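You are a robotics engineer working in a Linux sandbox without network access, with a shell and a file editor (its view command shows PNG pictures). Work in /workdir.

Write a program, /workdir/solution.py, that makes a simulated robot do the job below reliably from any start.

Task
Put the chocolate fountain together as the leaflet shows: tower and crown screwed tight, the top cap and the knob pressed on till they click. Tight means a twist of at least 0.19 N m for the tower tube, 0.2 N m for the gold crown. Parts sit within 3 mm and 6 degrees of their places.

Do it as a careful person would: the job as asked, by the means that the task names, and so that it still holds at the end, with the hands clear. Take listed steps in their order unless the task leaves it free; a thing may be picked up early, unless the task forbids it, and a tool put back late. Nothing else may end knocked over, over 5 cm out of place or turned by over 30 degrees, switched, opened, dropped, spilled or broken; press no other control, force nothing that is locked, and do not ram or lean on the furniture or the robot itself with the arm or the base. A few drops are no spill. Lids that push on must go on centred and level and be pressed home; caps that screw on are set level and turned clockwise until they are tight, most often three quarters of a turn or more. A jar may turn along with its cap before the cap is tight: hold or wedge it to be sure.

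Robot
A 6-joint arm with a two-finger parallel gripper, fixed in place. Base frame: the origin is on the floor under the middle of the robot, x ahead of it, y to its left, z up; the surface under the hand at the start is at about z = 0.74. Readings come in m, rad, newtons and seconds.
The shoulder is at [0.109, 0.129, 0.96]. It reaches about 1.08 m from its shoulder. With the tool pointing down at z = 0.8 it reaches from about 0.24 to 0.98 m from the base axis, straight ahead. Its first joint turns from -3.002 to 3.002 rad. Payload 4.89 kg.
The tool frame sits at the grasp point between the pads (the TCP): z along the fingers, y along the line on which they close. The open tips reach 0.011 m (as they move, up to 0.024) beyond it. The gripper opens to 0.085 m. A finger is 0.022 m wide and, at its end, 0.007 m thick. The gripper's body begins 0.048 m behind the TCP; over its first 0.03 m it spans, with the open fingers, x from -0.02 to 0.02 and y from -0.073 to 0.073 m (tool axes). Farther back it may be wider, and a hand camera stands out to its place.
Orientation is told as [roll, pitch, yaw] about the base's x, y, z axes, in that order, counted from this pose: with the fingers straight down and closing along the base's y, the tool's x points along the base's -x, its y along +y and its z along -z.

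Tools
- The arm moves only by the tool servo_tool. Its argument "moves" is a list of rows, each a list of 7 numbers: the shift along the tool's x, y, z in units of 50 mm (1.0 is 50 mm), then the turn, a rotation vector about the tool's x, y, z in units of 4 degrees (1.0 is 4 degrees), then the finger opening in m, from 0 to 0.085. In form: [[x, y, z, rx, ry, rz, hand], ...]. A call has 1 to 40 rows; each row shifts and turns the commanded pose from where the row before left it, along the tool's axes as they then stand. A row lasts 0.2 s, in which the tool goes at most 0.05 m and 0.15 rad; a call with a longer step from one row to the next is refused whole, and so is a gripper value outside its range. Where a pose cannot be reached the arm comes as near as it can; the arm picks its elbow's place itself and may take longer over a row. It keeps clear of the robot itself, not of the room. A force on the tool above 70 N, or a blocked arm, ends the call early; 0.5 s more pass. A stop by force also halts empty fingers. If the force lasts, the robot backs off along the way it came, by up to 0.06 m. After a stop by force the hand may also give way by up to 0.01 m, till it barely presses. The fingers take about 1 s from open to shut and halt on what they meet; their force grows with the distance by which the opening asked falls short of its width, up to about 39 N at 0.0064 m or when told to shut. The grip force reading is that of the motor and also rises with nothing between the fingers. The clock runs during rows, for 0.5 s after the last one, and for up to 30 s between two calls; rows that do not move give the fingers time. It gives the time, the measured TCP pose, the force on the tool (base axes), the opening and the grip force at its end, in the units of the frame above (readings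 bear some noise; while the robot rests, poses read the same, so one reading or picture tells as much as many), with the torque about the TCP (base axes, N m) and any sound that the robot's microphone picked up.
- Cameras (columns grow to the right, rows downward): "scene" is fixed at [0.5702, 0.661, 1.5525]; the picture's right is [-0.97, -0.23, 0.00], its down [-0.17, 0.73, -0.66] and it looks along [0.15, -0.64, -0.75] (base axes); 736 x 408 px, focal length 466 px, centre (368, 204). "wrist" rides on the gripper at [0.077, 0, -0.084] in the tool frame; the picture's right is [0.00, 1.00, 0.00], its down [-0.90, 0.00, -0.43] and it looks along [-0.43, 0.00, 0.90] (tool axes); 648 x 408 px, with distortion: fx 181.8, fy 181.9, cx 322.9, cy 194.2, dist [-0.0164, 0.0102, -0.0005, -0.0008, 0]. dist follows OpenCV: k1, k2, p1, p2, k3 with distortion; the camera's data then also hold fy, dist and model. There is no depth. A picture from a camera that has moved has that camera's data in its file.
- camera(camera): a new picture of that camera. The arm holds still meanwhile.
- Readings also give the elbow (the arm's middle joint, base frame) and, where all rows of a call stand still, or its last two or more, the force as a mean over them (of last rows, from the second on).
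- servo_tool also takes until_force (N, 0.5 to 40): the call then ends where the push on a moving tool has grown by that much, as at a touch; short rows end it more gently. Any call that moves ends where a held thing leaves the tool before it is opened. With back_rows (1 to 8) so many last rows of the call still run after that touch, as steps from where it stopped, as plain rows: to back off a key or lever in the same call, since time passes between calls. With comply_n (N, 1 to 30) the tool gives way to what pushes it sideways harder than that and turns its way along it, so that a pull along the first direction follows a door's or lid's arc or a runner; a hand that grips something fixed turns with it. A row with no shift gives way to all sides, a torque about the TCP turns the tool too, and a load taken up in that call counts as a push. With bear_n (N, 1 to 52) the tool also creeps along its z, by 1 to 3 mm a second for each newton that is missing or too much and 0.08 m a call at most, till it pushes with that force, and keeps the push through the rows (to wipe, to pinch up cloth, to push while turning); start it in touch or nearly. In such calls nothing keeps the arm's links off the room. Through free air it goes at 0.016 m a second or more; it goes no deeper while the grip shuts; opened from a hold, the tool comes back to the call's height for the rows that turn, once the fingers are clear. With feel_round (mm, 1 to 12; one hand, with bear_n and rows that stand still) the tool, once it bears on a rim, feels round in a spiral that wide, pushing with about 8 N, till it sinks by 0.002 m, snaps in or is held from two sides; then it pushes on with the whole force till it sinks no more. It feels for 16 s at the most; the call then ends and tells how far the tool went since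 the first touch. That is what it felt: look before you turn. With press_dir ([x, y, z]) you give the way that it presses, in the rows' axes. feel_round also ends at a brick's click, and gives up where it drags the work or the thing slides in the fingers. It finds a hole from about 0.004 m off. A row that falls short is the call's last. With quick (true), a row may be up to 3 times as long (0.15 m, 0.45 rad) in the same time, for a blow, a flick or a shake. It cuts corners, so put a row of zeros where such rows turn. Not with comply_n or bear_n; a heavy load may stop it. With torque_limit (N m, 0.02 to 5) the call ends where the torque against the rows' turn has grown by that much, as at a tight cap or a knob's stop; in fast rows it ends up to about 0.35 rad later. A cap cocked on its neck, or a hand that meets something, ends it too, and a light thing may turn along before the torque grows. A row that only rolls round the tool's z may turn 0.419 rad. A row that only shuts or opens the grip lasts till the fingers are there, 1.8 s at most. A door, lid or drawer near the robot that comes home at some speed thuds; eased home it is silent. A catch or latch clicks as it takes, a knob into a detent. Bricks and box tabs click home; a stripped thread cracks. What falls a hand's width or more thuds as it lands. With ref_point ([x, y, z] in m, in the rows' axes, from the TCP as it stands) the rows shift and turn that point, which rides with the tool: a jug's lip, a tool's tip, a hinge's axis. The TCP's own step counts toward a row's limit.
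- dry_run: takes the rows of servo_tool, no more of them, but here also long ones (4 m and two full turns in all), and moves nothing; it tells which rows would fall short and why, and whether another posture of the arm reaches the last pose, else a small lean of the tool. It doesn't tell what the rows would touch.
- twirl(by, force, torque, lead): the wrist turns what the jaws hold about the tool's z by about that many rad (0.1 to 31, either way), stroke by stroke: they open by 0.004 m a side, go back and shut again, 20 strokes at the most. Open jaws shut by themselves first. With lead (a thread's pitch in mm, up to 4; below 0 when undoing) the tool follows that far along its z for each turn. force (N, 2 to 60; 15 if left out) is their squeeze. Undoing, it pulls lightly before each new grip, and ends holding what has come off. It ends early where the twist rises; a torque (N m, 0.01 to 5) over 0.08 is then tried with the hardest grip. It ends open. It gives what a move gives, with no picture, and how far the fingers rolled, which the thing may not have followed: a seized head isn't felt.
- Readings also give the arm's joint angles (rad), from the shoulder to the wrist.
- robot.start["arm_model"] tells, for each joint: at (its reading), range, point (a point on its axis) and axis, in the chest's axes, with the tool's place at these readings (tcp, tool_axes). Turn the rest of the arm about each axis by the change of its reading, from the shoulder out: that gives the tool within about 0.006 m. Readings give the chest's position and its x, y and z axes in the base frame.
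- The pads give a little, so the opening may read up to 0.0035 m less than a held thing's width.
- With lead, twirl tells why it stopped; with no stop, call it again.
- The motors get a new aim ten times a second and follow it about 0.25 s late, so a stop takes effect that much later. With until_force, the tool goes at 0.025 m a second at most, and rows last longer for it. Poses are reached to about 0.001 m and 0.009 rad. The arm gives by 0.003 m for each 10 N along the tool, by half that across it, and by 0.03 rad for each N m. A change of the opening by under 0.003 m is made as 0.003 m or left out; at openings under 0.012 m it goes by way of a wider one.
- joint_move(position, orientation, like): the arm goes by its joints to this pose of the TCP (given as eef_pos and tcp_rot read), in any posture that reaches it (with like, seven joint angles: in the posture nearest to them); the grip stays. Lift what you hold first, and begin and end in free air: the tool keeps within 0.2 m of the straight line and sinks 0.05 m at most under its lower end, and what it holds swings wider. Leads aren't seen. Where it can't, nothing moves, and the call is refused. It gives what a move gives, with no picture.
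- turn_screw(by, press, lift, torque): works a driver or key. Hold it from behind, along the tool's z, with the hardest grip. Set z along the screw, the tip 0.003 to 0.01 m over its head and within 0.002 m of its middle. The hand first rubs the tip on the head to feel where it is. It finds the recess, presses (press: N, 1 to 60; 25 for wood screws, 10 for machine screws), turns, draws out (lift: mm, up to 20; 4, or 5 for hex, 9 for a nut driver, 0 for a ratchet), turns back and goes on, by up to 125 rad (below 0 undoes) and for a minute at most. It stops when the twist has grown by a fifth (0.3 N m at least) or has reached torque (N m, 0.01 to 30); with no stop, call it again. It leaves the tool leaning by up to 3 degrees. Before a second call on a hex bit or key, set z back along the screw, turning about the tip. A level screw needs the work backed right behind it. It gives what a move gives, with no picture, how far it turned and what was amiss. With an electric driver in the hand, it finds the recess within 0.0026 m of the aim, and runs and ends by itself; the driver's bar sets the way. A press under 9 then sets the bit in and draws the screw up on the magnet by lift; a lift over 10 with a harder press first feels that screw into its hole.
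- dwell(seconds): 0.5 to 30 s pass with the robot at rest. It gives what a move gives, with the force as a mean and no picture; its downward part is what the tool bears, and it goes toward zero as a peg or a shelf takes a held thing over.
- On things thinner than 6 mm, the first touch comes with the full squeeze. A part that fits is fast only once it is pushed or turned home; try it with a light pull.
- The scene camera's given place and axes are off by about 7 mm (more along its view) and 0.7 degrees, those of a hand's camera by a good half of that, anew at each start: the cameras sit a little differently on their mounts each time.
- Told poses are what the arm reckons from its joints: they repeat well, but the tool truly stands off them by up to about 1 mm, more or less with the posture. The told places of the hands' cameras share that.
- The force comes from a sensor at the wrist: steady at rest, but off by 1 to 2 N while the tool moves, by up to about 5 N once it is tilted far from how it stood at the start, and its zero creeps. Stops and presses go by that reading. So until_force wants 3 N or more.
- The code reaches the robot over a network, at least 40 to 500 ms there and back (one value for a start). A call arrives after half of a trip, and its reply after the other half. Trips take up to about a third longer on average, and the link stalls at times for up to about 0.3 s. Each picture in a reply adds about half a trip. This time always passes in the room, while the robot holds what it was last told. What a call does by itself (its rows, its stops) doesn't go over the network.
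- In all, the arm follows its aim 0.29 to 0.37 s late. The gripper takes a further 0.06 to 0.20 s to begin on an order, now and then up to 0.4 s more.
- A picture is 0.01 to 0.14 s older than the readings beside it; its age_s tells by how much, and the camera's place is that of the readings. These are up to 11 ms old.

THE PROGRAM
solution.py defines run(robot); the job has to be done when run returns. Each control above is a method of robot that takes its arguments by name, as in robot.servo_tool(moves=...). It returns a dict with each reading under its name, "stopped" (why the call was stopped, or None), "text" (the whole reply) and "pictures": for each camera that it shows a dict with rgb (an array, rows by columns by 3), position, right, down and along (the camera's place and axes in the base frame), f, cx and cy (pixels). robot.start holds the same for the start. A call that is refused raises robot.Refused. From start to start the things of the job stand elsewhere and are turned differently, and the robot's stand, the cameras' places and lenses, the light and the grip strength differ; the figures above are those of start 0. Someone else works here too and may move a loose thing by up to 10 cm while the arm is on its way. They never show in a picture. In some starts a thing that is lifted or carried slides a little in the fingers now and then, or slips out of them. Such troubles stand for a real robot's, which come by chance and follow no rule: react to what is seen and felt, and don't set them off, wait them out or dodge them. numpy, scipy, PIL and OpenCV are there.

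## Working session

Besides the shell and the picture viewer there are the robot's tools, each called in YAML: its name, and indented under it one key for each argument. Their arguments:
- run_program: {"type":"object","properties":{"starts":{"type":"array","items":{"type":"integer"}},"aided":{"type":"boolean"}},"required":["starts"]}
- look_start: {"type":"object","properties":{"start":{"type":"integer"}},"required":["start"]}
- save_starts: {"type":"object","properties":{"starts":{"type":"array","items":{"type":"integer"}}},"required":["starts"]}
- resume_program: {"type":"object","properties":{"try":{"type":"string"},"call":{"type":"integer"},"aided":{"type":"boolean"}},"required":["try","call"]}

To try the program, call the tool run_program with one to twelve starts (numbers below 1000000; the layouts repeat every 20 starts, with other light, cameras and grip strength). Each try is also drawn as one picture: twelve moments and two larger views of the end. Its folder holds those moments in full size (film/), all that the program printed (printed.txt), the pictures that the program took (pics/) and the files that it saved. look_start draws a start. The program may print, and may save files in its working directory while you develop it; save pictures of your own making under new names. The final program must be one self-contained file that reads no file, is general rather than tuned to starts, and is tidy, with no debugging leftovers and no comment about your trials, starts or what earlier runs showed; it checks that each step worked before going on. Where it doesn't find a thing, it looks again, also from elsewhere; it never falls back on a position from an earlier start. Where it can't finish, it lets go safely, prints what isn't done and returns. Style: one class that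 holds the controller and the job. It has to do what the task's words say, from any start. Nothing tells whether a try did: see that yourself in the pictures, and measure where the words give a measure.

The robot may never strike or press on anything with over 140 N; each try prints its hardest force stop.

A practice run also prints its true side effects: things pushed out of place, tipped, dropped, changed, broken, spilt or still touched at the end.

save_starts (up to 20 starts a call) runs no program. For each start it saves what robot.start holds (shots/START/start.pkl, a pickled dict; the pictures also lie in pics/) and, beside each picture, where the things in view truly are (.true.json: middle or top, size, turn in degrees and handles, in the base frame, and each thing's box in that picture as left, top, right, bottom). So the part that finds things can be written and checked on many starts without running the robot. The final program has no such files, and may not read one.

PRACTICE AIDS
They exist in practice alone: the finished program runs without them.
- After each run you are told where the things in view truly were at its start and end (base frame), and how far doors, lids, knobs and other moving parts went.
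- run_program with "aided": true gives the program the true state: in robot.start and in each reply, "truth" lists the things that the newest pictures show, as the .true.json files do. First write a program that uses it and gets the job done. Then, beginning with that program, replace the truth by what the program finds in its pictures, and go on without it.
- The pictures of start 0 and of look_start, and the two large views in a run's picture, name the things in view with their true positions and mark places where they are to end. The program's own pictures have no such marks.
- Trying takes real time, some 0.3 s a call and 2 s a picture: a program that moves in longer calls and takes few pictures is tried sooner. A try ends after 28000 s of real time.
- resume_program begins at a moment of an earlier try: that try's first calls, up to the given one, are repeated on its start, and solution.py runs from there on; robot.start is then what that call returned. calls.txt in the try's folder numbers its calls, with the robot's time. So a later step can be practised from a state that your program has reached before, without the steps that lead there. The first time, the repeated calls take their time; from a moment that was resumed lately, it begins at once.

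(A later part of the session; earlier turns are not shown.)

```bash
cd /workdir && sed -n 1,420p solution.py
```

```text
"""Puts the chocolate fountain together.

Everything is found by matching wire models to the edges in the pictures. Grasps, views and
routes are chosen from many candidates with a model of the arm and of what stands around.
Lengths are in metres, except in the tables of shapes, which are in millimetres.
"""
from contextlib import suppress
from itertools import product
from types import SimpleNamespace as Record

import cv2
import numpy as np
from scipy.spatial.transform import Rotation, Slerp

MM = 0.001
DEG = np.pi / 180
UP = np.array([0.0, 0.0, 1.0])
DOWNWARD = np.diag([-1.0, 1.0, -1.0])

# The job
TABLE = 0.74
WORK_AREA = (0.26, 0.5)     # half sizes of the rectangle round the base that is searched first
RIM = 0.098                 # height of the bowl
KNOB_OFFSET = 0.128         # from the tower's axis to the knob's
PITCH = 0.003               # of both threads
LEAD = 0.021                # of the auger's flight
TIGHT = 0.27                # N m, safely above what is asked for either thread
STANDOFF = 0.05             # length of the straight way in and out at a grasp
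HOVER = 0.014               # gap under a part that waits over its place

# The robot
OPEN = 0.085
NIP = 0.022                 # opening with which the fingers go round a thin edge
HALF_PAD = 0.011
LENS = np.array([0.077, 0.0, -0.084])
ARM_FOOT = np.array([0.06, 0.0])
UPPER_ARM, FOREARM, WRIST_SIDE, WRIST_AHEAD, TOOL = 0.425, 0.392, 0.134, 0.1, 0.242
JOINT_LOW = np.array([-2.9, -1.6, 0.2, -1.1, 0.45, -2.98])
JOINT_HIGH = np.array([2.9, 1.9, 2.7, 4.7, 2.7, 2.98])

# How far a fit may shift and turn a thing, along and about x, y and z
STANDING = [0.01, 0.01, 0.002, 1e-4, 1e-4, 0.05]
LOOSE = [0.01, 0.01, 0.006, 0.2, 0.2, 0.2]

# Cell size and margin of the tables of distances
CELL = 0.5 * MM
APRON = 60 * MM

# How many poses are worked on at once
BATCH = 600


def batches(count, size=BATCH):
    """Slices that cut so many items into batches."""
    return [slice(first, first + size) for first in range(0, count, size)]


def unit(v):
    return v / np.maximum(np.linalg.norm(v, axis=-1, keepdims=True), 1e-12)


def turn(vector):
    """Rotation matrices for rotation vectors of any leading shape."""
    vector = np.asarray(vector, float)
    return Rotation.from_rotvec(vector.reshape(-1, 3)).as_matrix().reshape(vector.shape + (3,))


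def about(axis, angle):
    """Rotation matrices for turns about the x, y or z axis."""
    return turn(np.multiply.outer(angle, np.eye(3)['xyz'.index(axis)]))


def ramp(value, zero, one):
    """Rises from 0 to 1 between two values."""
    return np.clip((value - zero) / (one - zero), 0, 1)


def angle_between(a, b):
    return np.arccos(np.clip(np.sum(unit(a) * unit(b), -1), -1, 1))


def distance_table(outlines):
    """For a drawing of polygons: its lowest corner, the signed distance in each cell and the top of each column."""
    low = np.min(outlines, (0, 1)) - APRON
    size = np.ceil((np.max(outlines, (0, 1)) + APRON - low) / CELL).astype(int)
    solid = np.zeros(size[::-1], np.uint8)
    for outline in outlines:
        cv2.fillPoly(solid, [np.round((outline - low) / CELL).astype(np.int32)], 1)
    inside = cv2.distanceTransform(solid, cv2.DIST_L2, 5)
    outside = cv2.distanceTransform(1 - solid, cv2.DIST_L2, 5)
    tops = np.where(solid.any(0), low[1] + (len(solid) - 1 - solid[::-1].argmax(0)) * CELL, -1)
    return low, (outside - np.maximum(inside - 1, 0)) * CELL, tops


def wire_model(rims, faint, walls, lines):
    """Points and tangents along edges, how many of the first are plain to see, and strips along walls."""
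    points, tangents, strips = [np.zeros((0, 3))], [np.zeros((0, 3))], [np.zeros((0, 4))]
    for radius, height in (*rims, *faint):
        a = np.linspace(0, 2 * np.pi, int(14 + radius * 0.9), endpoint=False)
        points.append(np.c_[radius * np.cos(a), radius * np.sin(a), height + 0 * a] * MM)
        tangents.append(np.c_[-np.sin(a), np.cos(a), 0 * a])
    for a, b in np.array(lines, float).reshape(-1, 2, 3):
        n = int(np.clip(np.linalg.norm(b - a) / 5, 3, 24))
        points.append((a + np.outer(np.arange(n) + 0.5, b - a) / n) * MM)
        tangents.append(np.tile(unit(b - a), (n, 1)))
    for chain in walls:
        for a, b in zip(np.array(chain[:-1], float), np.array(chain[1:], float)):
            n = int(np.ceil(np.linalg.norm(b - a) / 5))
            strips.append(np.c_[(a + np.outer(np.arange(n) + 0.5, b - a) / n) * MM, np.tile(unit(b - a), (n, 1))])
    plain = sum(map(len, points[:len(points) - len(faint)]))
    return np.vstack(points), np.vstack(tangents), plain, np.vstack(strips)


def shape(section, half_width=0, rims=(), faint=(), walls=(), lines=(), colour=None, spots=()):
    """A body: its section is turned about z, or drawn out along y by half_width each way.

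    rims and faint are circles (radius, height), walls are chains of (radius, height) that give
    silhouettes, lines are straight edges, and spots are points that have the body's colour.
    """
    section, half_width = np.array(section, float) * MM, half_width * MM
    outlines = [section] if half_width else [section, section * [-1, 1]]
    chain = np.vstack([np.linspace(a, b, 1 + int(np.linalg.norm(b - a) / 0.02), endpoint=False)
                       for a, b in zip(section, np.roll(section, -1, 0))])
    skin = np.insert(chain, 1, 0, axis=1)
    if half_width:
        skin = skin + np.linspace(-half_width, half_width, 8)[:, None, None] * [0, 1, 0]
    else:
        skin = skin[skin[:, 0] >= section[:, 0].max() / 3] @ about('z', np.arange(12) * np.pi / 6)
    centre = (np.min(outlines, (0, 1)) + np.max(outlines, (0, 1))) / 2
    form = Record(half_width=half_width, radius=section[:, 0].max(), height=section[:, 1].max(),
                  middle=np.array([centre[0], 0, centre[1]]), skin=skin.reshape(-1, 3),
                  reach=np.hypot(np.linalg.norm(section - centre, axis=1).max(), half_width),
                  colour=colour, spots=np.reshape(spots, (-1, 3)) * MM)
    form.low, form.distances, form.tops = distance_table(outlines)
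    form.points, form.tangents, form.plain, form.strips = wire_model(rims, faint, walls, lines)
    return form


def around(radius, height, count=10):
    """Points on a level circle."""
    return [(radius * np.cos(a), radius * np.sin(a), height) for a in np.arange(count) * 2 * np.pi / count]


def loop(*corners):
    """The sides of a polygon."""
    return [(a, b) for a, b in zip(corners, corners[1:] + corners[:1])]


def ring(bore, radius, height, colour):
    """The shape of a plain ring."""
    return shape([(bore, 0), (radius, 0), (radius, height), (bore, height)],
                 rims=[(bore, height), (radius, height)], faint=[(bore, 0), (radius, 0)],
                 walls=[[(radius, 0), (radius, height)]],
                 colour=colour, spots=around((bore + radius) / 2, height * 0.7))


def tier(radius):
    """The shape of a tier: a dome with a hub on top."""
    dome = [(21.7 + (radius - 21.7) * r, h) for r, h in ((1, 1.3), (0.9, 8), (0.66, 15.5), (0.35, 20), (0, 22))]
    underside = [(17.25, 14), (19, 11), (radius - 15, 8), (radius - 3, 0), (radius, 0)]
    return shape(dome + [(21.7, 34), (17.25, 34)] + underside,
                 rims=[(17.25, 34), (21.7, 34), (radius, 1.3)], faint=[(21.7, 22), (19, 11)],
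                 walls=[dome + [(21.7, 34)]], colour='grey', spots=around(*dome[3]))


def board(length, width):
    """The shape of a board on which parts are laid out."""
    x, y = length / 2, width / 2
    return shape([(-x, 0), (x, 0), (x, 8), (-x, 8)], y, lines=loop((-x, -y, 8), (x, -y, 8), (x, y, 8), (-x, y, 8)),
                 colour='blue', spots=list(product((8 - x, 0, x - 8), (8 - y, 0, y - 8), (8,))))


FLIGHT = [(12 * np.sin(2 * np.pi * t), -12 * np.cos(2 * np.pi * t), 17.7 + 21 * t) for t in np.linspace(0, 7, 71)]
SHAPES = {
    'bowl': shape([(0, 0), (72, 0), (72, 50), (95.8, 96), (95.8, 98), (89, 98), (66, 60), (20.85, 60),
                   (20.85, 74), (18.4, 74), (18.4, 62), (0, 62)], rims=[(95.8, 98), (89, 98)]),
    'control box': shape([(-152, 0), (-60, 0), (-60, 32), (-152, 32)], 32,
                         lines=loop((-92, -32, 32), (-152, -32, 32), (-152, 32, 32), (-92, 32, 32))[:3],
                         colour='black', spots=list(product((-144, -132, -120), (-24, -12, 12, 24), (32,)))),
    'leaflet': shape([(0, 0), (193, 0), (145, 263), (142, 265)], 210,
                     lines=loop((0, -210, 1), (142, -210, 265), (142, 210, 265), (0, 210, 1)), colour='white',
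                     spots=[(142 * k, y, 265 * k) for k in (0.04, 0.35, 0.65, 0.96) for y in range(-200, 201, 100)]),
    'tier board': board(240, 220),
    'peg board': board(220, 200),
    'peg': shape([(0, 0), (13, 0), (13, 16), (0, 16)]),
    'pin': shape([(0, 0), (3, 0), (3, 9), (0, 9)], rims=[(3, 9)], faint=[(3, 0)], walls=[[(3, 0), (3, 9)]]),
    'auger': shape([(0, 0), (11.8, 0), (11.8, 165), (4, 166), (3, 178), (0, 178)], rims=[(11.7, 0), (11.7, 16.5)],
                   lines=list(zip(FLIGHT, FLIGHT[1:])), walls=[[(11.7, 0), (11.7, 16.5)], [(3.8, 166), (3.4, 176)]],
                   colour='grey', spots=[(0, 0, h) for h in range(8, 170, 16)]),
    'tube': shape([(13.25, 0), (17, 0), (17, 54), (20.3, 54), (20.3, 58), (17, 58), (17, 169), (15, 172),
                   (13.25, 172)],
                  rims=[(16.8, 169.5), (20.3, 54), (20.3, 58), (16.8, 0.3)], faint=[(13.25, 172), (13.25, 0)],
                  walls=[[(16.9, 0), (16.9, 54)], [(16.9, 58), (16.9, 169)]],
                  colour='grey', spots=[(0, 0, h) for h in range(6, 172, 16)]),
    'guard': ring(21.7, 25.1, 26, None),
    'spacer': ring(17.45, 20.7, 22, 'black'),
    'large tier': tier(65.75),
    'middle tier': tier(53.8),
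    'small tier': tier(42.1),
    'crown': shape([(17.5, 0), (22.3, 0), (22.3, 22), (25.9, 22), (25.9, 26), (13.8, 26), (13.8, 16), (17.5, 16)],
                   rims=[(25.9, 26), (13.8, 26)], faint=[(22.3, 0), (13.8, 16)], walls=[[(22.3, 0), (22.3, 22)]],
                   colour='gold', spots=around(20, 24)),
    'cap': shape([(0, 6), (10, 6), (10, 0), (12, 0), (12, 7), (18.2, 7), (18.2, 9.5), (7.6, 9.5), (7.6, 25.5),
                  (0, 25.5)],
                 rims=[(18.2, 9.2)], faint=[(7.6, 25.3), (10.25, 9.5), (12, 0), (10, 0), (18.2, 7)],
                 walls=[[(7.6, 10), (7.6, 25)], [(12, 0), (12, 7)]],
                 colour='white', spots=around(14.5, 10) + around(3, 26, 3)),
    'knob': shape([(0, 0), (13.8, 0), (13.1, 16.5), (11.5, 18.5), (0, 18.5)], rims=[(11.5, 18.5), (13.8, 0)],
                  faint=[(13.1, 16.5)], walls=[[(13.8, 0), (13.1, 16.5)]], colour='red', spots=around(8, 12)),
}


def part(kind, grips, seat, caught, mouth, sure, tilts):
    """How a part is handled.

    Each of its grips gives the radius that is pinched, the height of the pads' lowest edge and a cost.
    Over the base's foot, it first meets its place at the height mouth, has entered at caught and ends at
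    seat. A close fit that scores sure or more is believed. It may rest at the given tilts, the usual one first.
    """
    return Record(kind=kind, grips=np.array(grips) * [MM, MM, 1], seat=seat * MM, caught=(caught - seat) * MM,
                  mouth=mouth * MM, sure=sure, tilts=np.array(tilts) * DEG)


TUBE_GRIPS = [(17, low, 0) for low in range(137, 64, -12)] + [(17, 149, 0.5), (17, 26, 1), (17, 4, 1)]
# In the leaflet's order
PARTS = {
    'auger': part('auger', [(12, 135, 0), (12, 100, 1), (12, 60, 1), (12, 20, 1)], 62, 68, 78, 0.28, (90, 73)),
    'tube': part('tube', TUBE_GRIPS, 68, 110, 240, 0.3, (92, 0, 72)),
    'guard': part('guard', [(25, 6, 0), (25, 15, 1)], 62, 67, 240, 0.45, (0, 90)),
    'large tier': part('large tier', [(21.7, 24, 0)], 106, 208, 240, 0.42, (0, 180)),
    'lower spacer': part('spacer', [(20.7, 6, 0), (20.7, 12, 1)], 140, 222, 240, 0.42, (0, 90)),
    'middle tier': part('middle tier', [(21.7, 24, 0)], 148, 208, 240, 0.42, (0, 180)),
    'upper spacer': part('spacer', [(20.7, 6, 0), (20.7, 12, 1)], 182, 222, 240, 0.42, (0, 90)),
    'small tier': part('small tier', [(21.7, 24, 0)], 190, 208, 240, 0.42, (0, 180)),
    'crown': part('crown', [(25.9, 11, 0), (25.9, 18, 1), (22.3, -10, 2)], 230, 234, 240, 0.42, (0, 75, 180)),
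    'cap': part('cap', [(7.6, 12, 0), (7.6, 17, 1), (18.2, -3, 1)], 246, 253, 250, 0.38, (0, 120, 180)),
    'knob': part('knob', [(13.8, 5, 0), (13.8, 10, 1), (13.8, -15, 2)], 33, 39, 46, 0.38, (0, 88, 180)),
}
RINGS = list(PARTS)[2:8]
SCREWED = ('tube', 'crown')
PRESSED = ('cap', 'knob')
BASE = ['bowl', 'control box']
BOARDS = ['tier board', 'peg board']
# How much lower than its seat a part ends once it is screwed or pressed home
SINK = {'tube': 0.006, 'crown': 0.006, 'cap': 0.002, 'knob': 0.002}
# The board that has a long part's peg, and the peg's place on it
PEGS = {'auger': ('tier board', [0.06, -0.075, 0.008]), 'tube': ('peg board', [0.06, 0.063, 0.008])}
# Where the things that can be slid aside are pinched
EDGES = {'leaflet': [0.141, 0, 0.26], 'bowl': [0.089, 0, 0.092]}
ODD_TILTS = np.arange(0, 181, 22.5) * DEG    # for a part that leans on something
SIDES = about('z', np.arange(48) * 7.5 * DEG)
POKES = np.array([(0, 0, 0)] + around(1.6, 0, 6) + around(3.4, 0, 12))[:, :2] * MM


def thing(kind, pos, rot=np.eye(3)):
    """A body of some shape with its foot at pos."""
    return Record(kind=kind, shape=SHAPES[kind], pos=np.array(pos, float), rot=np.array(rot, float))


def middle(body):
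    return body.pos + body.rot @ body.shape.middle


def surface(body):
    """Points all over a thing."""
    return body.pos + body.shape.skin @ body.rot.T


def flipped(body):
    """A thing turned end for end."""
    return thing(body.kind, 2 * middle(body) - body.pos, body.rot @ about('x', np.pi))


def distance(body, points):
    """Signed distances from points to a thing."""
    form, local = body.shape, (points - body.pos) @ body.rot
    across = local[..., 0] if form.half_width else np.hypot(local[..., 0], local[..., 1])
    u, v = (across - form.low[0]) / CELL, (local[..., 2] - form.low[1]) / CELL
    rows, columns = form.distances.shape
    column, row = np.clip(u + 0.5, 0, columns - 1).astype(int), np.clip(v + 0.5, 0, rows - 1).astype(int)
    flat, beyond = form.distances[row, column], np.hypot(u - column, v - row) * CELL
    flat = np.where(beyond > CELL, np.hypot(flat, beyond), flat)
    if not form.half_width:
        return flat
    side = np.abs(local[..., 1]) - form.half_width
    return np.where((flat > 0) & (side > 0), np.hypot(flat, side), np.maximum(flat, side))


def vacant(places, bodies):
    """Whether places lie outside the footprints of the short ones among some things."""
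    free = np.ones(np.shape(places)[:-1], bool)
    for body in bodies:
        if body.kind not in PEGS:
            free &= np.linalg.norm((places - middle(body))[..., :2], axis=-1) > 0.8 * body.shape.radius
    return free


def upright(rot):
    """The nearest turn at which a thing's axis points up."""
    return turn(unit(np.cross(rot[:, 2], UP)) * angle_between(rot[:, 2], UP)) @ rot


def heading(rot):
    """The turn about the vertical."""
    return np.arctan2(rot[1, 0], rot[0, 0])


def finger_tip(opening):
    """How far the finger tips reach beyond the TCP."""
    return np.sqrt(0.0571 ** 2 - (opening / 2 - 0.0049) ** 2) - 0.032


def hand_balls(opening):
    """Balls (x, y, z, radius) that cover the hand, in the tool frame."""
    half, tip = opening / 2 / MM, finger_tip(opening) / MM
    swing = np.arcsin(37.6 / 57.1) - np.arcsin((half - 4.9) / 57.1)
    knuckle = np.array([30.6, -83]) + 31.8 * np.array([np.cos(swing - 0.13), np.sin(swing - 0.13)])
    joint, inner = np.array([half + 25.7, tip - 51]), np.array([half + 7.8, tip - 44.6])
    side = [(x * (11 - radius), half + radius, tip - z, radius) for x in (-1, 0, 1)
            for z, radius in ((3.5, 3.5), (7, 4.8), (12, 5.7), (19, 5.7), (26, 5.7), (33, 6))]
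    side += [(x, half + y, tip - z, 0) for x in (-11, 11)
             for y, z in ((1, 0), (6, 0), (1, 10), (9, 10), (1, 20), (9, 20))]
    for a, b, xs, radius, n in ((inner, joint, (-7, 7), 8, 3), (joint, knuckle, (-7, 7), 8, 5),
                                (knuckle, (30.6, -83), (0,), 10, 3), (inner, (12.7, -76.6), (-13, 0, 13), 7, 6)):
        side += [(x, y, z, radius) for x in xs for y, z in np.linspace(a, b, n)]
    side += [(x, 14, -64, 16) for x in (-4, 4)] + [(0, 12, -94, 30), (-43, 7, -95, 13), (-43, 7, -110, 13)]
    side += [(-55, 17, -84, 0)]
    side = np.array(side, float)
    centre = [(0, 0, -64, 17), (0, 0, -125, 40), (0, 0, -150, 40), (0, 0, -175, 42), (0, 0, -205, 46),
              (55, 0, -116, 12), (84, 0, -98, 23)]
    return np.vstack([side, side * [1, -1, 1, 1], centre]) * MM


class Unfinished(Exception):
    """A step of the job can't be done."""


class Slipped(Exception):
    """The held part has left the fingers."""


class Fountain:
    """Controller and job."""

    def __init__(self, robot):
        self.robot = robot
        self.shoulder = np.append(ARM_FOOT, robot.start['chest position'][2])
        self.opening = OPEN
        self.mount = np.zeros(6)        # how far the hand camera is off its told place and axes
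        self.balance = np.ones(3)       # gains that take out its colour cast
        self.table = TABLE
        self.floor = TABLE + 0.19       # the robot keeps above this until it knows what stands on the table
        self.things = {}
        self.homes = {}                 # where the base and the leaflet stood at first
        self.done = []
        self.mishaps = []               # TCP poses at which the present part could not be taken
        self.regripped = set()          # parts that were set down again because they sat oddly in the hand
        self.slack = 0.0                # margin that is given up where nothing else works
        self.held = None                # the held part, in the tool frame
        self.clicked = False
        self.bumps = 0                  # how often the robot has been stopped by something that it did not expect
        self.read(robot.start)

    # ------------------------------------------------------------------ arm model

    def forward(self, q):
        """TCP places and axes, and balls that cover the arm, for joint angles (..., 6)."""
        q = np.asarray(q, float)
        angles = np.moveaxis(q, -1, 0)[..., None]
        out = np.cos(angles[0]) * [1, 0, 0] + np.sin(angles[0]) * [0, 1, 0]
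        left = np.cross(UP, out)

        def along(a):
            return np.sin(a) * out + np.cos(a) * UP

        pitch = angles[1] + angles[2] - angles[3]
        ahead = along(pitch + np.pi / 2)
        z = np.cos(angles[4]) * left - np.sin(angles[4]) * along(pitch)
        x = -np.cos(angles[5]) * ahead - np.sin(angles[5]) * np.cross(z, ahead)
        elbow = self.shoulder + UPPER_ARM * along(angles[1])
        wrist = elbow + FOREARM * along(angles[1] + angles[2])
        second = wrist + WRIST_SIDE * left
        third = second + WRIST_AHEAD * ahead
        balls = [(elbow + (self.shoulder - elbow) * k / 10 + side * left, 0.068)
                 for k in range(6) for side in (0.11, 0.17)]
        balls += [(elbow + (wrist - elbow) * k / 12 + 0.007 * left, 0.062 if k < 3 else 0.047) for k in range(13)]
        balls += [(elbow + 0.138 * left, 0.088), (elbow + 0.03 * left, 0.078)]
        balls += [(wrist + 0.02 * (wrist - elbow) + 0.02 * left, 0.074), (wrist + 0.09 * left, 0.05)]
        balls += [(second + k * ahead, 0.048) for k in (-0.025, 0.015, 0.055)]
        balls += [(third + k * z, 0.048) for k in (-0.025, 0.01)]
        return Record(pos=third + TOOL * z, rot=np.stack([x, np.cross(z, x), z], -1),
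                      centres=np.stack([b[0] for b in balls], -2), radii=np.array([b[1] for b in balls]))

    def inverse(self, pos, rot):
        """Joint angles in the elbow-up posture for TCP poses; NaN where there are none."""
        z = rot[..., 2]
        third = pos - TOOL * z - self.shoulder
        with np.errstate(invalid='ignore'):
            span = np.hypot(third[..., 0], third[..., 1])
            q1 = np.arctan2(third[..., 1], third[..., 0]) - np.arcsin(WRIST_SIDE / span)
            out = np.stack([np.cos(q1), np.sin(q1), 0 * q1], -1)
            q5 = np.arccos(np.clip(np.sum(z * np.cross(UP, out), -1), -1, 1))
            pitch = np.arctan2(-np.sum(z * out, -1), -z[..., 2] + 0 * q1)
            ahead = np.cos(pitch)[..., None] * out - np.sin(pitch)[..., None] * UP
            wrist = third - WRIST_AHEAD * ahead
            a, b = np.sum(wrist * out, -1), wrist[..., 2]
            q3 = np.arccos((a * a + b * b - UPPER_ARM ** 2 - FOREARM ** 2) / (2 * UPPER_ARM * FOREARM))
        q2 = np.arctan2(a, b) - np.arctan2(FOREARM * np.sin(q3), UPPER_ARM + FOREARM * np.cos(q3))
        q6 = np.arctan2(-np.sum(rot[..., 0] * np.cross(z, ahead), -1), -np.sum(rot[..., 0] * ahead, -1))
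        return np.stack([q1, q2, q3, q2 + q3 - pitch, q5, q6], -1)

    @staticmethod
    def allowed(q):
        """Whether postures are well inside the joints' ranges and keep the hand off the forearm."""
        pitch = q[..., 1] + q[..., 2] - q[..., 3]
        return np.all((q > JOINT_LOW) & (q < JOINT_HIGH), -1) & (pitch > -2.1) & (pitch < 1.1)

    def gaps(self, q, balls, skip=()):
        """The least gap, up to 5 cm, between the robot and its surroundings in each posture."""
        arm = self.forward(np.reshape(q, (-1, 6)))
```

run_program:
  starts: [300,301,302,303,304,305,306,307,308,309,310,311]

```text
start 300: the program ran to its end; ended at 613 s after 338 calls; force stops 0; side effects: none; picture: runs/054_start300/film.png
truly, at the start (base frame, m): fountain base middle [0.774, -0.048, 0.789], turned -90.0 degrees; auger middle [0.85, 0.145, 0.837], turned -86.0 degrees; pierced guard ring middle [0.778, 0.14, 0.761], turned -86.0 degrees; large fountain tier middle [0.851, 0.307, 0.764], turned -27.0 degrees; black spacer middle [0.704, 0.126, 0.759], turned -111.0 degrees; middle fountain tier middle [0.853, -0.378, 0.764], turned 61.0 degrees; black spacer middle [0.689, -0.178, 0.757], turned 92.0 degrees; small fountain tier middle [0.711, 0.251, 0.765], turned -86.0 degrees; tower tube middle [0.902, -0.195, 0.765], turned 56.0 degrees; gold crown middle [0.778, -0.214, 0.761], turned -90.0 degrees; white top cap middle [0.743, -0.334, 0.761], turned -4.0 degrees; red knob middle [0.716, -0.403, 0.749], turned -166.0 degrees; blue tier board middle [0.785, 0.216, 0.751], turned -86.0 degrees; blue peg board middle [0.79, -0.276, 0.752], turned -90.0 degrees
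truly, at the end (base frame, m): fountain base middle [0.774, -0.048, 0.789], turned -90.0 degrees; large fountain tier middle [0.803, -0.048, 0.863], turned -59.0 degrees; middle fountain tier middle [0.803, -0.048, 0.905], turned 81.0 degrees; small fountain tier middle [0.803, -0.049, 0.947], turned -112.0 degrees; gold crown middle [0.803, -0.048, 0.977], turned 95.0 degrees; white top cap middle [0.803, -0.048, 0.997], turned 17.0 degrees; red knob middle [0.675, -0.047, 0.78], turned -114.0 degrees; blue tier board middle [0.785, 0.216, 0.751], turned -86.0 degrees; fountain leaflet middle [1.086, -0.033, 0.873], turned -92.0 degrees

start 301: the program ran to its end; ended at 703 s after 355 calls; force stops 0; side effects: none; picture: runs/054_start301/film.png
truly, at the start (base frame, m): fountain base middle [0.37, -0.643, 0.789], turned -131.0 degrees; auger middle [0.55, -0.589, 0.837], turned -139.0 degrees; pierced guard ring middle [0.506, -0.547, 0.761], turned -68.0 degrees; large fountain tier middle [0.726, -0.502, 0.762], turned -55.0 degrees; black spacer middle [0.578, -0.437, 0.759], turned -70.0 degrees; middle fountain tier middle [0.228, -0.887, 0.765], turned -135.0 degrees; black spacer middle [0.212, -0.688, 0.758], turned 49.0 degrees; small fountain tier middle [0.551, -0.334, 0.762], turned -167.0 degrees; tower tube middle [0.308, -0.823, 0.834], turned -135.0 degrees; gold crown middle [0.258, -0.772, 0.761], turned -135.0 degrees; white top cap middle [0.167, -0.819, 0.761], turned 149.0 degrees; red knob middle [0.09, -0.863, 0.749], turned 136.0 degrees
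truly, at the end (base frame, m): fountain base middle [0.37, -0.643, 0.789], turned -131.0 degrees; large fountain tier middle [0.392, -0.664, 0.863], turned -83.0 degrees; middle fountain tier middle [0.392, -0.663, 0.905], turned -125.0 degrees; small fountain tier middle [0.392, -0.662, 0.947], turned 164.0 degrees; gold crown middle [0.392, -0.663, 0.977], turned 49.0 degrees; white top cap middle [0.392, -0.663, 0.997], turned 168.0 degrees; red knob middle [0.295, -0.579, 0.78], turned -167.0 degrees; blue tier board middle [0.568, -0.495, 0.751], turned -139.0 degrees; blue peg board middle [0.222, -0.824, 0.752], turned -135.0 degrees

start 302: the program ran to its end; ended at 666 s after 361 calls; force stops 0; side effects: none; picture: runs/054_start302/film.png
truly, at the start (base frame, m): fountain base middle [0.75, -0.256, 0.789], turned -87.0 degrees; auger middle [0.86, -0.055, 0.837], turned -77.0 degrees; pierced guard ring middle [0.79, -0.072, 0.761], turned -77.0 degrees; large fountain tier middle [0.839, 0.102, 0.764], turned 29.0 degrees; black spacer middle [0.686, -0.063, 0.759], turned -160.0 degrees; middle fountain tier middle [0.843, -0.507, 0.765], turned -91.0 degrees; black spacer middle [0.682, -0.406, 0.758], turned 177.0 degrees; small fountain tier middle [0.685, 0.064, 0.765], turned 151.0 degrees; tower tube middle [0.899, -0.378, 0.765], turned 89.0 degrees; gold crown middle [0.785, -0.404, 0.761], turned -91.0 degrees; white top cap middle [0.736, -0.47, 0.761], turned -91.0 degrees; red knob middle [0.744, -0.598, 0.749], turned -179.0 degrees; blue tier board middle [0.785, 0.004, 0.751], turned -77.0 degrees
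truly, at the end (base frame, m): fountain base middle [0.75, -0.256, 0.789], turned -87.0 degrees; pierced guard ring middle [0.78, -0.255, 0.815], turned -88.0 degrees; large fountain tier middle [0.78, -0.254, 0.863], turned 1.0 degrees; middle fountain tier middle [0.78, -0.254, 0.905], turned -82.0 degrees; small fountain tier middle [0.78, -0.254, 0.947], turned 124.0 degrees; gold crown middle [0.78, -0.254, 0.977], turned 92.0 degrees; white top cap middle [0.78, -0.254, 0.997], turned -79.0 degrees; red knob middle [0.652, -0.262, 0.78], turned -153.0 degrees; blue peg board middle [0.796, -0.466, 0.752], turned -91.0 degrees; blue tier board middle [0.785, 0.004, 0.751], turned -77.0 degrees
The auger slipped out of the fingers.

start 303: the program ran to its end; ended at 658 s after 344 calls; force stops 0; side effects: none; picture: runs/054_start303/film.png
truly, at the start (base frame, m): fountain base middle [0.722, -0.205, 0.789], turned -95.0 degrees; auger middle [0.792, -0.031, 0.837], turned -83.0 degrees; pierced guard ring middle [0.721, -0.04, 0.761], turned -83.0 degrees; large fountain tier middle [0.788, 0.098, 0.765], turned 109.0 degrees; black spacer middle [0.859, -0.05, 0.756], turned 14.0 degrees; middle fountain tier middle [0.788, -0.466, 0.765], turned -90.0 degrees; black spacer middle [0.859, -0.365, 0.757], turned 170.0 degrees; small fountain tier middle [0.631, 0.067, 0.765], turned 152.0 degrees; tower tube middle [0.8, -0.364, 0.834], turned -90.0 degrees; gold crown middle [0.728, -0.364, 0.761], turned -90.0 degrees; white top cap middle [0.657, -0.439, 0.761], turned -78.0 degrees; red knob middle [0.75, -0.554, 0.749], turned -56.0 degrees
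truly, at the end (base frame, m): fountain base middle [0.722, -0.205, 0.789], turned -95.0 degrees; pierced guard ring middle [0.752, -0.207, 0.815], turned -94.0 degrees; large fountain tier middle [0.752, -0.208, 0.863], turned 83.0 degrees; middle fountain tier middle [0.752, -0.207, 0.905], turned -74.0 degrees; small fountain tier middle [0.751, -0.208, 0.947], turned 131.0 degrees; gold crown middle [0.751, -0.207, 0.977], turned 93.0 degrees; white top cap middle [0.751, -0.207, 0.997], turned -60.0 degrees; red knob middle [0.624, -0.197, 0.78], turned -23.0 degrees; blue tier board middle [0.724, 0.036, 0.751], turned -83.0 degrees; fountain leaflet middle [1.005, -0.251, 0.873], turned -87.0 degrees

start 304: the program ran to its end; ended at 744 s after 347 calls; force stops 0; side effects: none; picture: runs/054_start304/film.png
truly, at the start (base frame, m): fountain base middle [0.331, -0.678, 0.789], turned -133.0 degrees; auger middle [0.529, -0.614, 0.837], turned -132.0 degrees; pierced guard ring middle [0.452, -0.562, 0.761], turned -48.0 degrees; large fountain tier middle [0.653, -0.501, 0.763], turned -104.0 degrees; black spacer middle [0.409, -0.497, 0.759], turned -13.0 degrees; middle fountain tier middle [0.146, -0.983, 0.763], turned -77.0 degrees; black spacer middle [0.154, -0.731, 0.758], turned -109.0 degrees; small fountain tier middle [0.49, -0.393, 0.765], turned 164.0 degrees; tower tube middle [0.318, -0.911, 0.763], turned -69.0 degrees; gold crown middle [0.042, -0.832, 0.758], turned -136.0 degrees; white top cap middle [0.197, -0.869, 0.761], turned 123.0 degrees; red knob middle [0.108, -0.808, 0.757], turned -124.0 degrees
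truly, at the end (base frame, m): fountain base middle [0.331, -0.678, 0.789], turned -133.0 degrees; large fountain tier middle [0.354, -0.698, 0.863], turned -134.0 degrees; middle fountain tier middle [0.354, -0.699, 0.905], turned -55.0 degrees; small fountain tier middle [0.354, -0.698, 0.947], turned 142.0 degrees; gold crown middle [0.353, -0.698, 0.977], turned 68.0 degrees; white top cap middle [0.353, -0.698, 0.997], turned 139.0 degrees; red knob middle [0.26, -0.611, 0.78], turned -107.0 degrees; blue peg board middle [0.187, -0.86, 0.752], turned -135.0 degrees

start 305: the program ran to its end; ended at 594 s after 331 calls; force stops 0; side effects: none; picture: runs/054_start305/film.png
truly, at the start (base frame, m): fountain base middle [0.474, -0.615, 0.789], turned -135.0 degrees; auger middle [0.661, -0.563, 0.837], turned -137.0 degrees; pierced guard ring middle [0.612, -0.511, 0.761], turned -137.0 degrees; large fountain tier middle [0.787, -0.432, 0.765], turned -50.0 degrees; black spacer middle [0.51, -0.44, 0.756], turned -84.0 degrees; middle fountain tier middle [0.338, -0.9, 0.764], turned 129.0 degrees; black spacer middle [0.313, -0.646, 0.756], turned 18.0 degrees; small fountain tier middle [0.639, -0.349, 0.765], turned 104.0 degrees; tower tube middle [0.414, -0.788, 0.834], turned -135.0 degrees; gold crown middle [0.363, -0.737, 0.761], turned -135.0 degrees; white top cap middle [0.176, -0.796, 0.757], turned 152.0 degrees; red knob middle [0.257, -0.796, 0.757], turned -168.0 degrees
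truly, at the end (base frame, m): fountain base middle [0.474, -0.615, 0.789], turned -135.0 degrees; auger middle [0.495, -0.636, 0.891], turned -135.0 degrees; large fountain tier middle [0.496, -0.637, 0.863], turned -80.0 degrees; middle fountain tier middle [0.495, -0.637, 0.905], turned 143.0 degrees; small fountain tier middle [0.495, -0.636, 0.947], turned 81.0 degrees; gold crown middle [0.495, -0.636, 0.977], turned 45.0 degrees; white top cap middle [0.495, -0.636, 0.997], turned -174.0 degrees; red knob middle [0.404, -0.546, 0.78], turned -154.0 degrees; blue peg board middle [0.328, -0.789, 0.752], turned -135.0 degrees; fountain leaflet middle [0.661, -0.844, 0.873], turned -134.0 degrees

start 306: the program ran to its end; ended at 670 s after 359 calls; force stops 0; side effects: none; picture: runs/054_start306/film.png
truly, at the start (base frame, m): fountain base middle [0.77, -0.1, 0.789], turned -90.0 degrees; auger middle [0.85, 0.061, 0.837], turned -90.0 degrees; pierced guard ring middle [0.778, 0.061, 0.761], turned -90.0 degrees; large fountain tier middle [0.865, 0.193, 0.765], turned 45.0 degrees; black spacer middle [0.922, 0.036, 0.756], turned -95.0 degrees; middle fountain tier middle [0.807, -0.425, 0.765], turned -92.0 degrees; black spacer middle [0.9, -0.246, 0.756], turned -117.0 degrees; small fountain tier middle [0.703, 0.18, 0.765], turned 37.0 degrees; tower tube middle [0.687, -0.269, 0.767], turned -113.0 degrees; gold crown middle [0.785, -0.248, 0.761], turned 86.0 degrees; white top cap middle [0.718, -0.338, 0.761], turned -91.0 degrees; red knob middle [0.687, -0.412, 0.757], turned -64.0 degrees; blue peg board middle [0.778, -0.334, 0.752], turned -91.0 degrees
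truly, at the end (base frame, m): fountain base middle [0.77, -0.1, 0.789], turned -90.0 degrees; large fountain tier middle [0.8, -0.1, 0.863], turned 23.0 degrees; middle fountain tier middle [0.8, -0.101, 0.905], turned -69.0 degrees; small fountain tier middle [0.8, -0.1, 0.947], turned 15.0 degrees; gold crown middle [0.8, -0.1, 0.977], turned -93.0 degrees; white top cap middle [0.8, -0.1, 0.997], turned -69.0 degrees; red knob middle [0.672, -0.1, 0.78], turned -26.0 degrees; blue peg board middle [0.778, -0.334, 0.752], turned -91.0 degrees

start 307: the program ran to its end; ended at 633 s after 337 calls; force stops 0; side effects: none; picture: runs/054_start307/film.png
truly, at the start (base frame, m): fountain base middle [0.403, -0.615, 0.789], turned -135.0 degrees; auger middle [0.591, -0.544, 0.837], turned -130.0 degrees; pierced guard ring middle [0.536, -0.498, 0.761], turned -130.0 degrees; large fountain tier middle [0.681, -0.433, 0.765], turned 38.0 degrees; black spacer middle [0.429, -0.446, 0.756], turned -140.0 degrees; middle fountain tier middle [0.263, -0.851, 0.765], turned -135.0 degrees; black spacer middle [0.242, -0.642, 0.756], turned 140.0 degrees; small fountain tier middle [0.501, -0.357, 0.764], turned -12.0 degrees; tower tube middle [0.403, -0.761, 0.76], turned 40.0 degrees; gold crown middle [0.293, -0.737, 0.761], turned -135.0 degrees; white top cap middle [0.225, -0.759, 0.761], turned -12.0 degrees; red knob middle [0.141, -0.787, 0.757], turned 70.0 degrees
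truly, at the end (base frame, m): fountain base middle [0.403, -0.615, 0.789], turned -135.0 degrees; auger middle [0.424, -0.637, 0.891], turned -134.0 degrees; large fountain tier middle [0.424, -0.636, 0.863], turned 7.0 degrees; middle fountain tier middle [0.425, -0.636, 0.905], turned -121.0 degrees; small fountain tier middle [0.424, -0.636, 0.947], turned -28.0 degrees; gold crown middle [0.424, -0.636, 0.977], turned 53.0 degrees; white top cap middle [0.424, -0.636, 0.997], turned 3.0 degrees; red knob middle [0.334, -0.546, 0.78], turned 87.0 degrees; blue peg board middle [0.258, -0.789, 0.752], turned -135.0 degrees; fountain leaflet middle [0.594, -0.858, 0.873], turned -131.0 degrees; blue tier board middle [0.593, -0.448, 0.751], turned -130.0 degrees

start 308: the program ran to its end; ended at 628 s after 343 calls; force stops 0; side effects: none; picture: runs/054_start308/film.png
truly, at the start (base frame, m): fountain base middle [0.489, -0.509, 0.789], turned -135.0 degrees; auger middle [0.691, -0.439, 0.837], turned -140.0 degrees; pierced guard ring middle [0.645, -0.384, 0.761], turned -140.0 degrees; large fountain tier middle [0.797, -0.343, 0.765], turned 43.0 degrees; black spacer middle [0.595, -0.333, 0.759], turned 89.0 degrees; middle fountain tier middle [0.301, -0.803, 0.762], turned -46.0 degrees; black spacer middle [0.353, -0.587, 0.759], turned -135.0 degrees; small fountain tier middle [0.681, -0.217, 0.765], turned -22.0 degrees; tower tube middle [0.528, -0.739, 0.759], turned -53.0 degrees; gold crown middle [0.401, -0.635, 0.761], turned -135.0 degrees; white top cap middle [0.298, -0.652, 0.761], turned 176.0 degrees; red knob middle [0.373, -0.73, 0.757], turned -54.0 degrees; blue peg board middle [0.366, -0.687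, 0.752], turned -135.0 degrees
truly, at the end (base frame, m): fountain base middle [0.489, -0.509, 0.789], turned -135.0 degrees; large fountain tier middle [0.51, -0.53, 0.863], turned 12.0 degrees; middle fountain tier middle [0.509, -0.53, 0.905], turned -24.0 degrees; small fountain tier middle [0.509, -0.53, 0.947], turned -53.0 degrees; gold crown middle [0.51, -0.53, 0.977], turned 47.0 degrees; white top cap middle [0.51, -0.53, 0.997], turned -158.0 degrees; red knob middle [0.42, -0.439, 0.78], turned 14.0 degrees; blue tier board middle [0.71, -0.345, 0.751], turned -140.0 degrees

start 309: the program ran to its end; ended at 712 s after 339 calls; force stops 0; side effects: none; picture: runs/054_start309/film.png
truly, at the start (base frame, m): fountain base middle [0.449, -0.511, 0.789], turned -134.0 degrees; auger middle [0.609, -0.452, 0.837], turned -135.0 degrees; pierced guard ring middle [0.59, -0.333, 0.761], turned 160.0 degrees; large fountain tier middle [0.76, -0.302, 0.763], turned -53.0 degrees; black spacer middle [0.537, -0.261, 0.758], turned -159.0 degrees; middle fountain tier middle [0.299, -0.745, 0.765], turned -135.0 degrees; black spacer middle [0.147, -0.659, 0.756], turned -147.0 degrees; small fountain tier middle [0.646, -0.205, 0.763], turned -1.0 degrees; tower tube middle [0.407, -0.703, 0.767], turned -123.0 degrees; gold crown middle [0.328, -0.631, 0.761], turned -135.0 degrees; white top cap middle [0.23, -0.663, 0.761], turned 60.0 degrees; red knob middle [0.173, -0.715, 0.755], turned 89.0 degrees; blue tier board middle [0.619, -0.356, 0.751], turned -135.0 degrees
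truly, at the end (base frame, m): fountain base middle [0.448, -0.511, 0.789], turned -134.0 degrees; pierced guard ring middle [0.47, -0.532, 0.815], turned 124.0 degrees; large fountain tier middle [0.469, -0.531, 0.863], turned -83.0 degrees; middle fountain tier middle [0.469, -0.531, 0.905], turned -120.0 degrees; small fountain tier middle [0.47, -0.531, 0.947], turned -38.0 degrees; gold crown middle [0.47, -0.531, 0.977], turned 53.0 degrees; white top cap middle [0.47, -0.531, 0.997], turned 84.0 degrees; red knob middle [0.378, -0.443, 0.78], turned 139.0 degrees; blue tier board middle [0.619, -0.356, 0.751], turned -135.0 degrees; fountain leaflet middle [0.609, -0.752, 0.873], turned -142.0 degrees

start 310: the program ran to its end; ended at 771 s after 388 calls; force stops 0; side effects: fo knob on the floor; picture: runs/054_start310/film.png
truly, at the start (base frame, m): fountain base middle [0.62, 0.343, 0.789], turned -43.0 degrees; auger middle [0.6, 0.544, 0.837], turned -43.0 degrees; pierced guard ring middle [0.551, 0.491, 0.761], turned -43.0 degrees; large fountain tier middle [0.447, 0.692, 0.763], turned -100.0 degrees; black spacer middle [0.497, 0.435, 0.759], turned 146.0 degrees; middle fountain tier middle [0.897, 0.211, 0.765], turned -177.0 degrees; black spacer middle [0.724, 0.209, 0.759], turned -45.0 degrees; small fountain tier middle [0.423, 0.508, 0.765], turned 51.0 degrees; tower tube middle [0.823, 0.308, 0.834], turned -45.0 degrees; gold crown middle [0.772, 0.257, 0.761], turned -45.0 degrees; white top cap middle [0.766, 0.144, 0.761], turned -19.0 degrees; red knob middle [0.837, 0.074, 0.753], turned -26.0 degrees
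truly, at the end (base frame, m): fountain base middle [0.62, 0.343, 0.789], turned -43.0 degrees; large fountain tier middle [0.64, 0.364, 0.863], turned -139.0 degrees; middle fountain tier middle [0.64, 0.364, 0.905], turned -162.0 degrees; small fountain tier middle [0.64, 0.364, 0.947], turned 29.0 degrees; gold crown middle [0.64, 0.364, 0.977], turned 135.0 degrees; white top cap middle [0.64, 0.364, 0.997], turned 26.0 degrees; red knob middle [0.285, -0.28, 0.013], turned -110.0 degrees
The cap slipped out of the fingers.
The knob slipped out of the fingers.
Stopped: the knob was not found. Not put on: knob.

start 311: the program ran to its end; ended at 1000 s after 470 calls; force stops 0; side effects: none; picture: runs/054_start311/film.png
truly, at the start (base frame, m): fountain base middle [0.875, -0.253, 0.789], turned 92.0 degrees; auger middle [0.75, -0.427, 0.837], turned 89.0 degrees; pierced guard ring middle [0.873, -0.428, 0.761], turned 71.0 degrees; large fountain tier middle [0.698, -0.606, 0.762], turned -123.0 degrees; black spacer middle [0.692, -0.399, 0.756], turned 172.0 degrees; middle fountain tier middle [0.74, 0.005, 0.765], turned 91.0 degrees; black spacer middle [0.919, 0.049, 0.759], turned 78.0 degrees; small fountain tier middle [0.938, -0.533, 0.764], turned 3.0 degrees; tower tube middle [0.639, -0.113, 0.76], turned 2.0 degrees; gold crown middle [0.806, -0.095, 0.761], turned 84.0 degrees; white top cap middle [0.831, -0.014, 0.761], turned 62.0 degrees; red knob middle [0.83, 0.103, 0.749], turned -35.0 degrees
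truly, at the end (base frame, m): fountain base middle [0.876, -0.242, 0.789], turned 97.0 degrees; large fountain tier middle [0.847, -0.245, 0.863], turned -87.0 degrees; middle fountain tier middle [0.847, -0.246, 0.905], turned 77.0 degrees; small fountain tier middle [0.846, -0.246, 0.947], turned 14.0 degrees; gold crown middle [0.846, -0.246, 0.977], turned -60.0 degrees; white top cap middle [0.846, -0.246, 0.997], turned 55.0 degrees; red knob middle [0.973, -0.23, 0.78], turned -134.0 degrees; fountain leaflet middle [0.53, -0.253, 0.873], turned 94.0 degrees; blue peg board middle [0.81, -0.024, 0.752], turned 90.0 degrees; blue tier board middle [0.809, -0.504, 0.751], turned 89.0 degrees
The large tier slipped out of the fingers.
```

View /workdir/runs/054_start310/film.png

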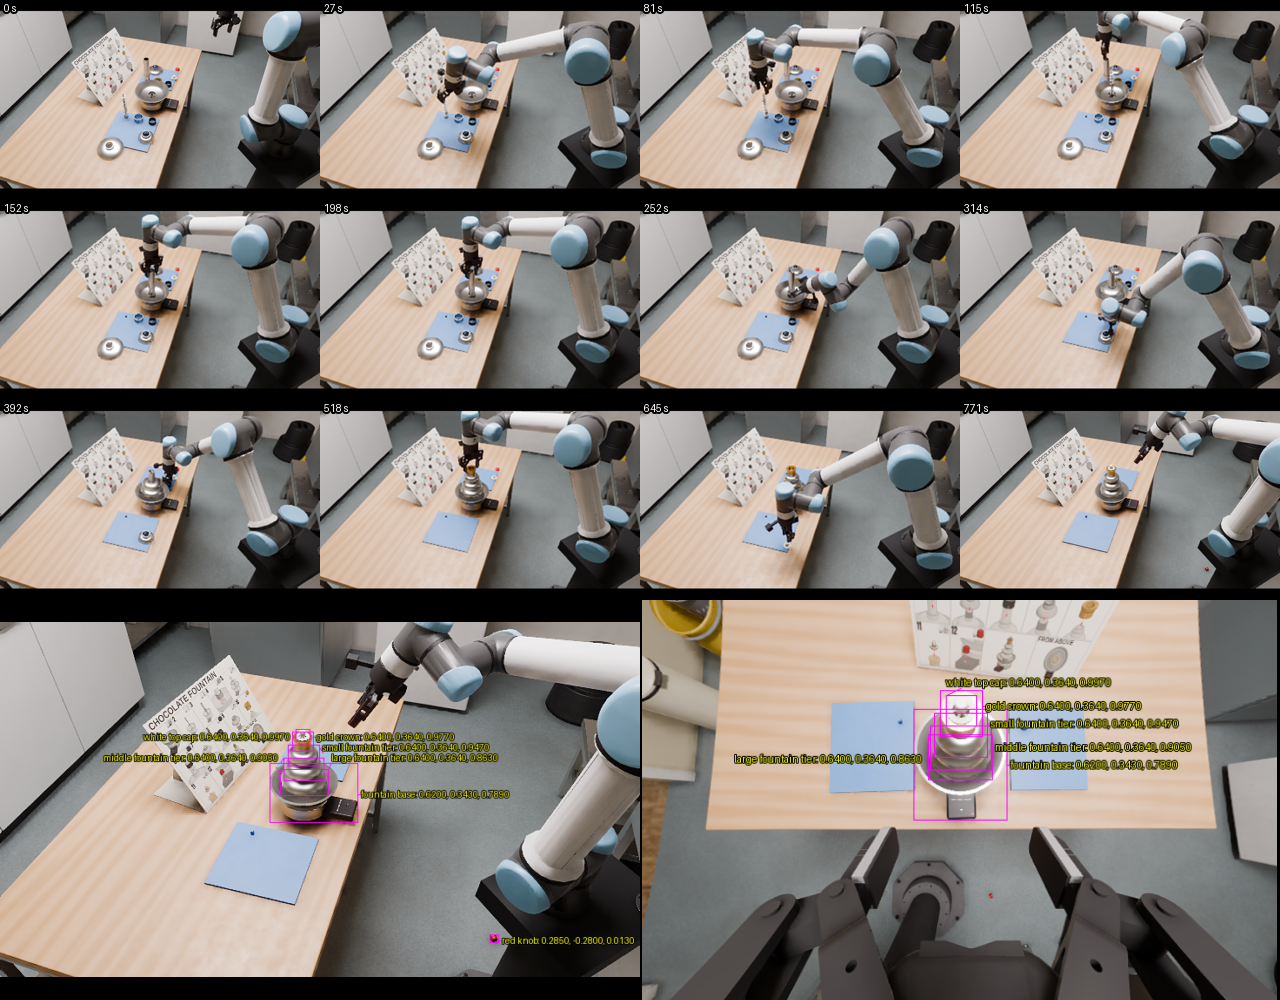

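```bash
cd /workdir && tail -n 75 runs/054_start310/calls.txt | cut -c1-220; ls runs/054_start310/pics | tail -40
```

```text
314 644.9 s servo_tool
315 645.1 s camera
316 646.4 s servo_tool
317 648.3 s servo_tool
318 649.9 s servo_tool
319 652.8 s servo_tool
320 657.4 s servo_tool
321 657.6 s camera
322 658.8 s servo_tool
323 660.7 s servo_tool
324 662.9 s servo_tool
325 664.4 s servo_tool
326 666.0 s servo_tool
327 668.7 s servo_tool
328 668.9 s camera
329 672.0 s servo_tool
330 672.1 s camera
331 674.3 s servo_tool
332 674.4 s camera
333 676.8 s servo_tool
334 677.0 s camera
335 678.8 s servo_tool
336 679.0 s camera
337 685.5 s servo_tool
338 685.7 s camera
339 687.0 s servo_tool
340 688.9 s servo_tool
341 690.6 s servo_tool
342 693.4 s servo_tool
343 695.4 s servo_tool
344 698.5 s servo_tool
345 701.3 s servo_tool
346 701.4 s camera
347 703.8 s servo_tool
348 703.9 s camera
349 706.1 s servo_tool
350 706.3 s camera
351 708.1 s servo_tool
352 708.2 s camera
353 713.9 s servo_tool
354 714.0 s camera
355 715.8 s servo_tool
356 716.0 s camera
357 717.6 s servo_tool
358 717.7 s camera
359 719.9 s servo_tool
360 720.1 s camera
361 723.9 s servo_tool
362 724.1 s camera
363 726.0 s servo_tool
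364 726.2 s camera
365 727.8 s servo_tool
366 728.0 s camera
367 729.8 s servo_tool
368 730.0 s camera
369 740.2 s servo_tool
370 740.4 s camera
371 742.0 s servo_tool
372 742.1 s camera
373 744.5 s servo_tool
374 744.7 s camera
375 748.3 s servo_tool
376 748.5 s camera
377 751.0 s servo_tool
378 751.2 s camera
379 753.2 s servo_tool
380 753.4 s camera
381 756.0 s servo_tool
382 756.2 s camera
383 758.4 s servo_tool
384 758.5 s camera
385 760.7 s servo_tool
386 760.9 s camera
387 771.0 s servo_tool
388 771.2 s camera
393_wrist.json
393_wrist.png
395_wrist.json
395_wrist.png
397_wrist.json
397_wrist.png
400_wrist.json
400_wrist.png
402_wrist.json
402_wrist.png
404_wrist.json
404_wrist.png
406_wrist.json
406_wrist.png
408_wrist.json
408_wrist.png
410_wrist.json
410_wrist.png
412_wrist.json
412_wrist.png
414_wrist.json
414_wrist.png
416_wrist.json
416_wrist.png
418_wrist.json
418_wrist.png
420_wrist.json
420_wrist.png
422_wrist.json
422_wrist.png
424_wrist.json
424_wrist.png
427_wrist.json
427_wrist.png
429_wrist.json
429_wrist.png
431_wrist.json
431_wrist.png
433_wrist.json
433_wrist.png
```

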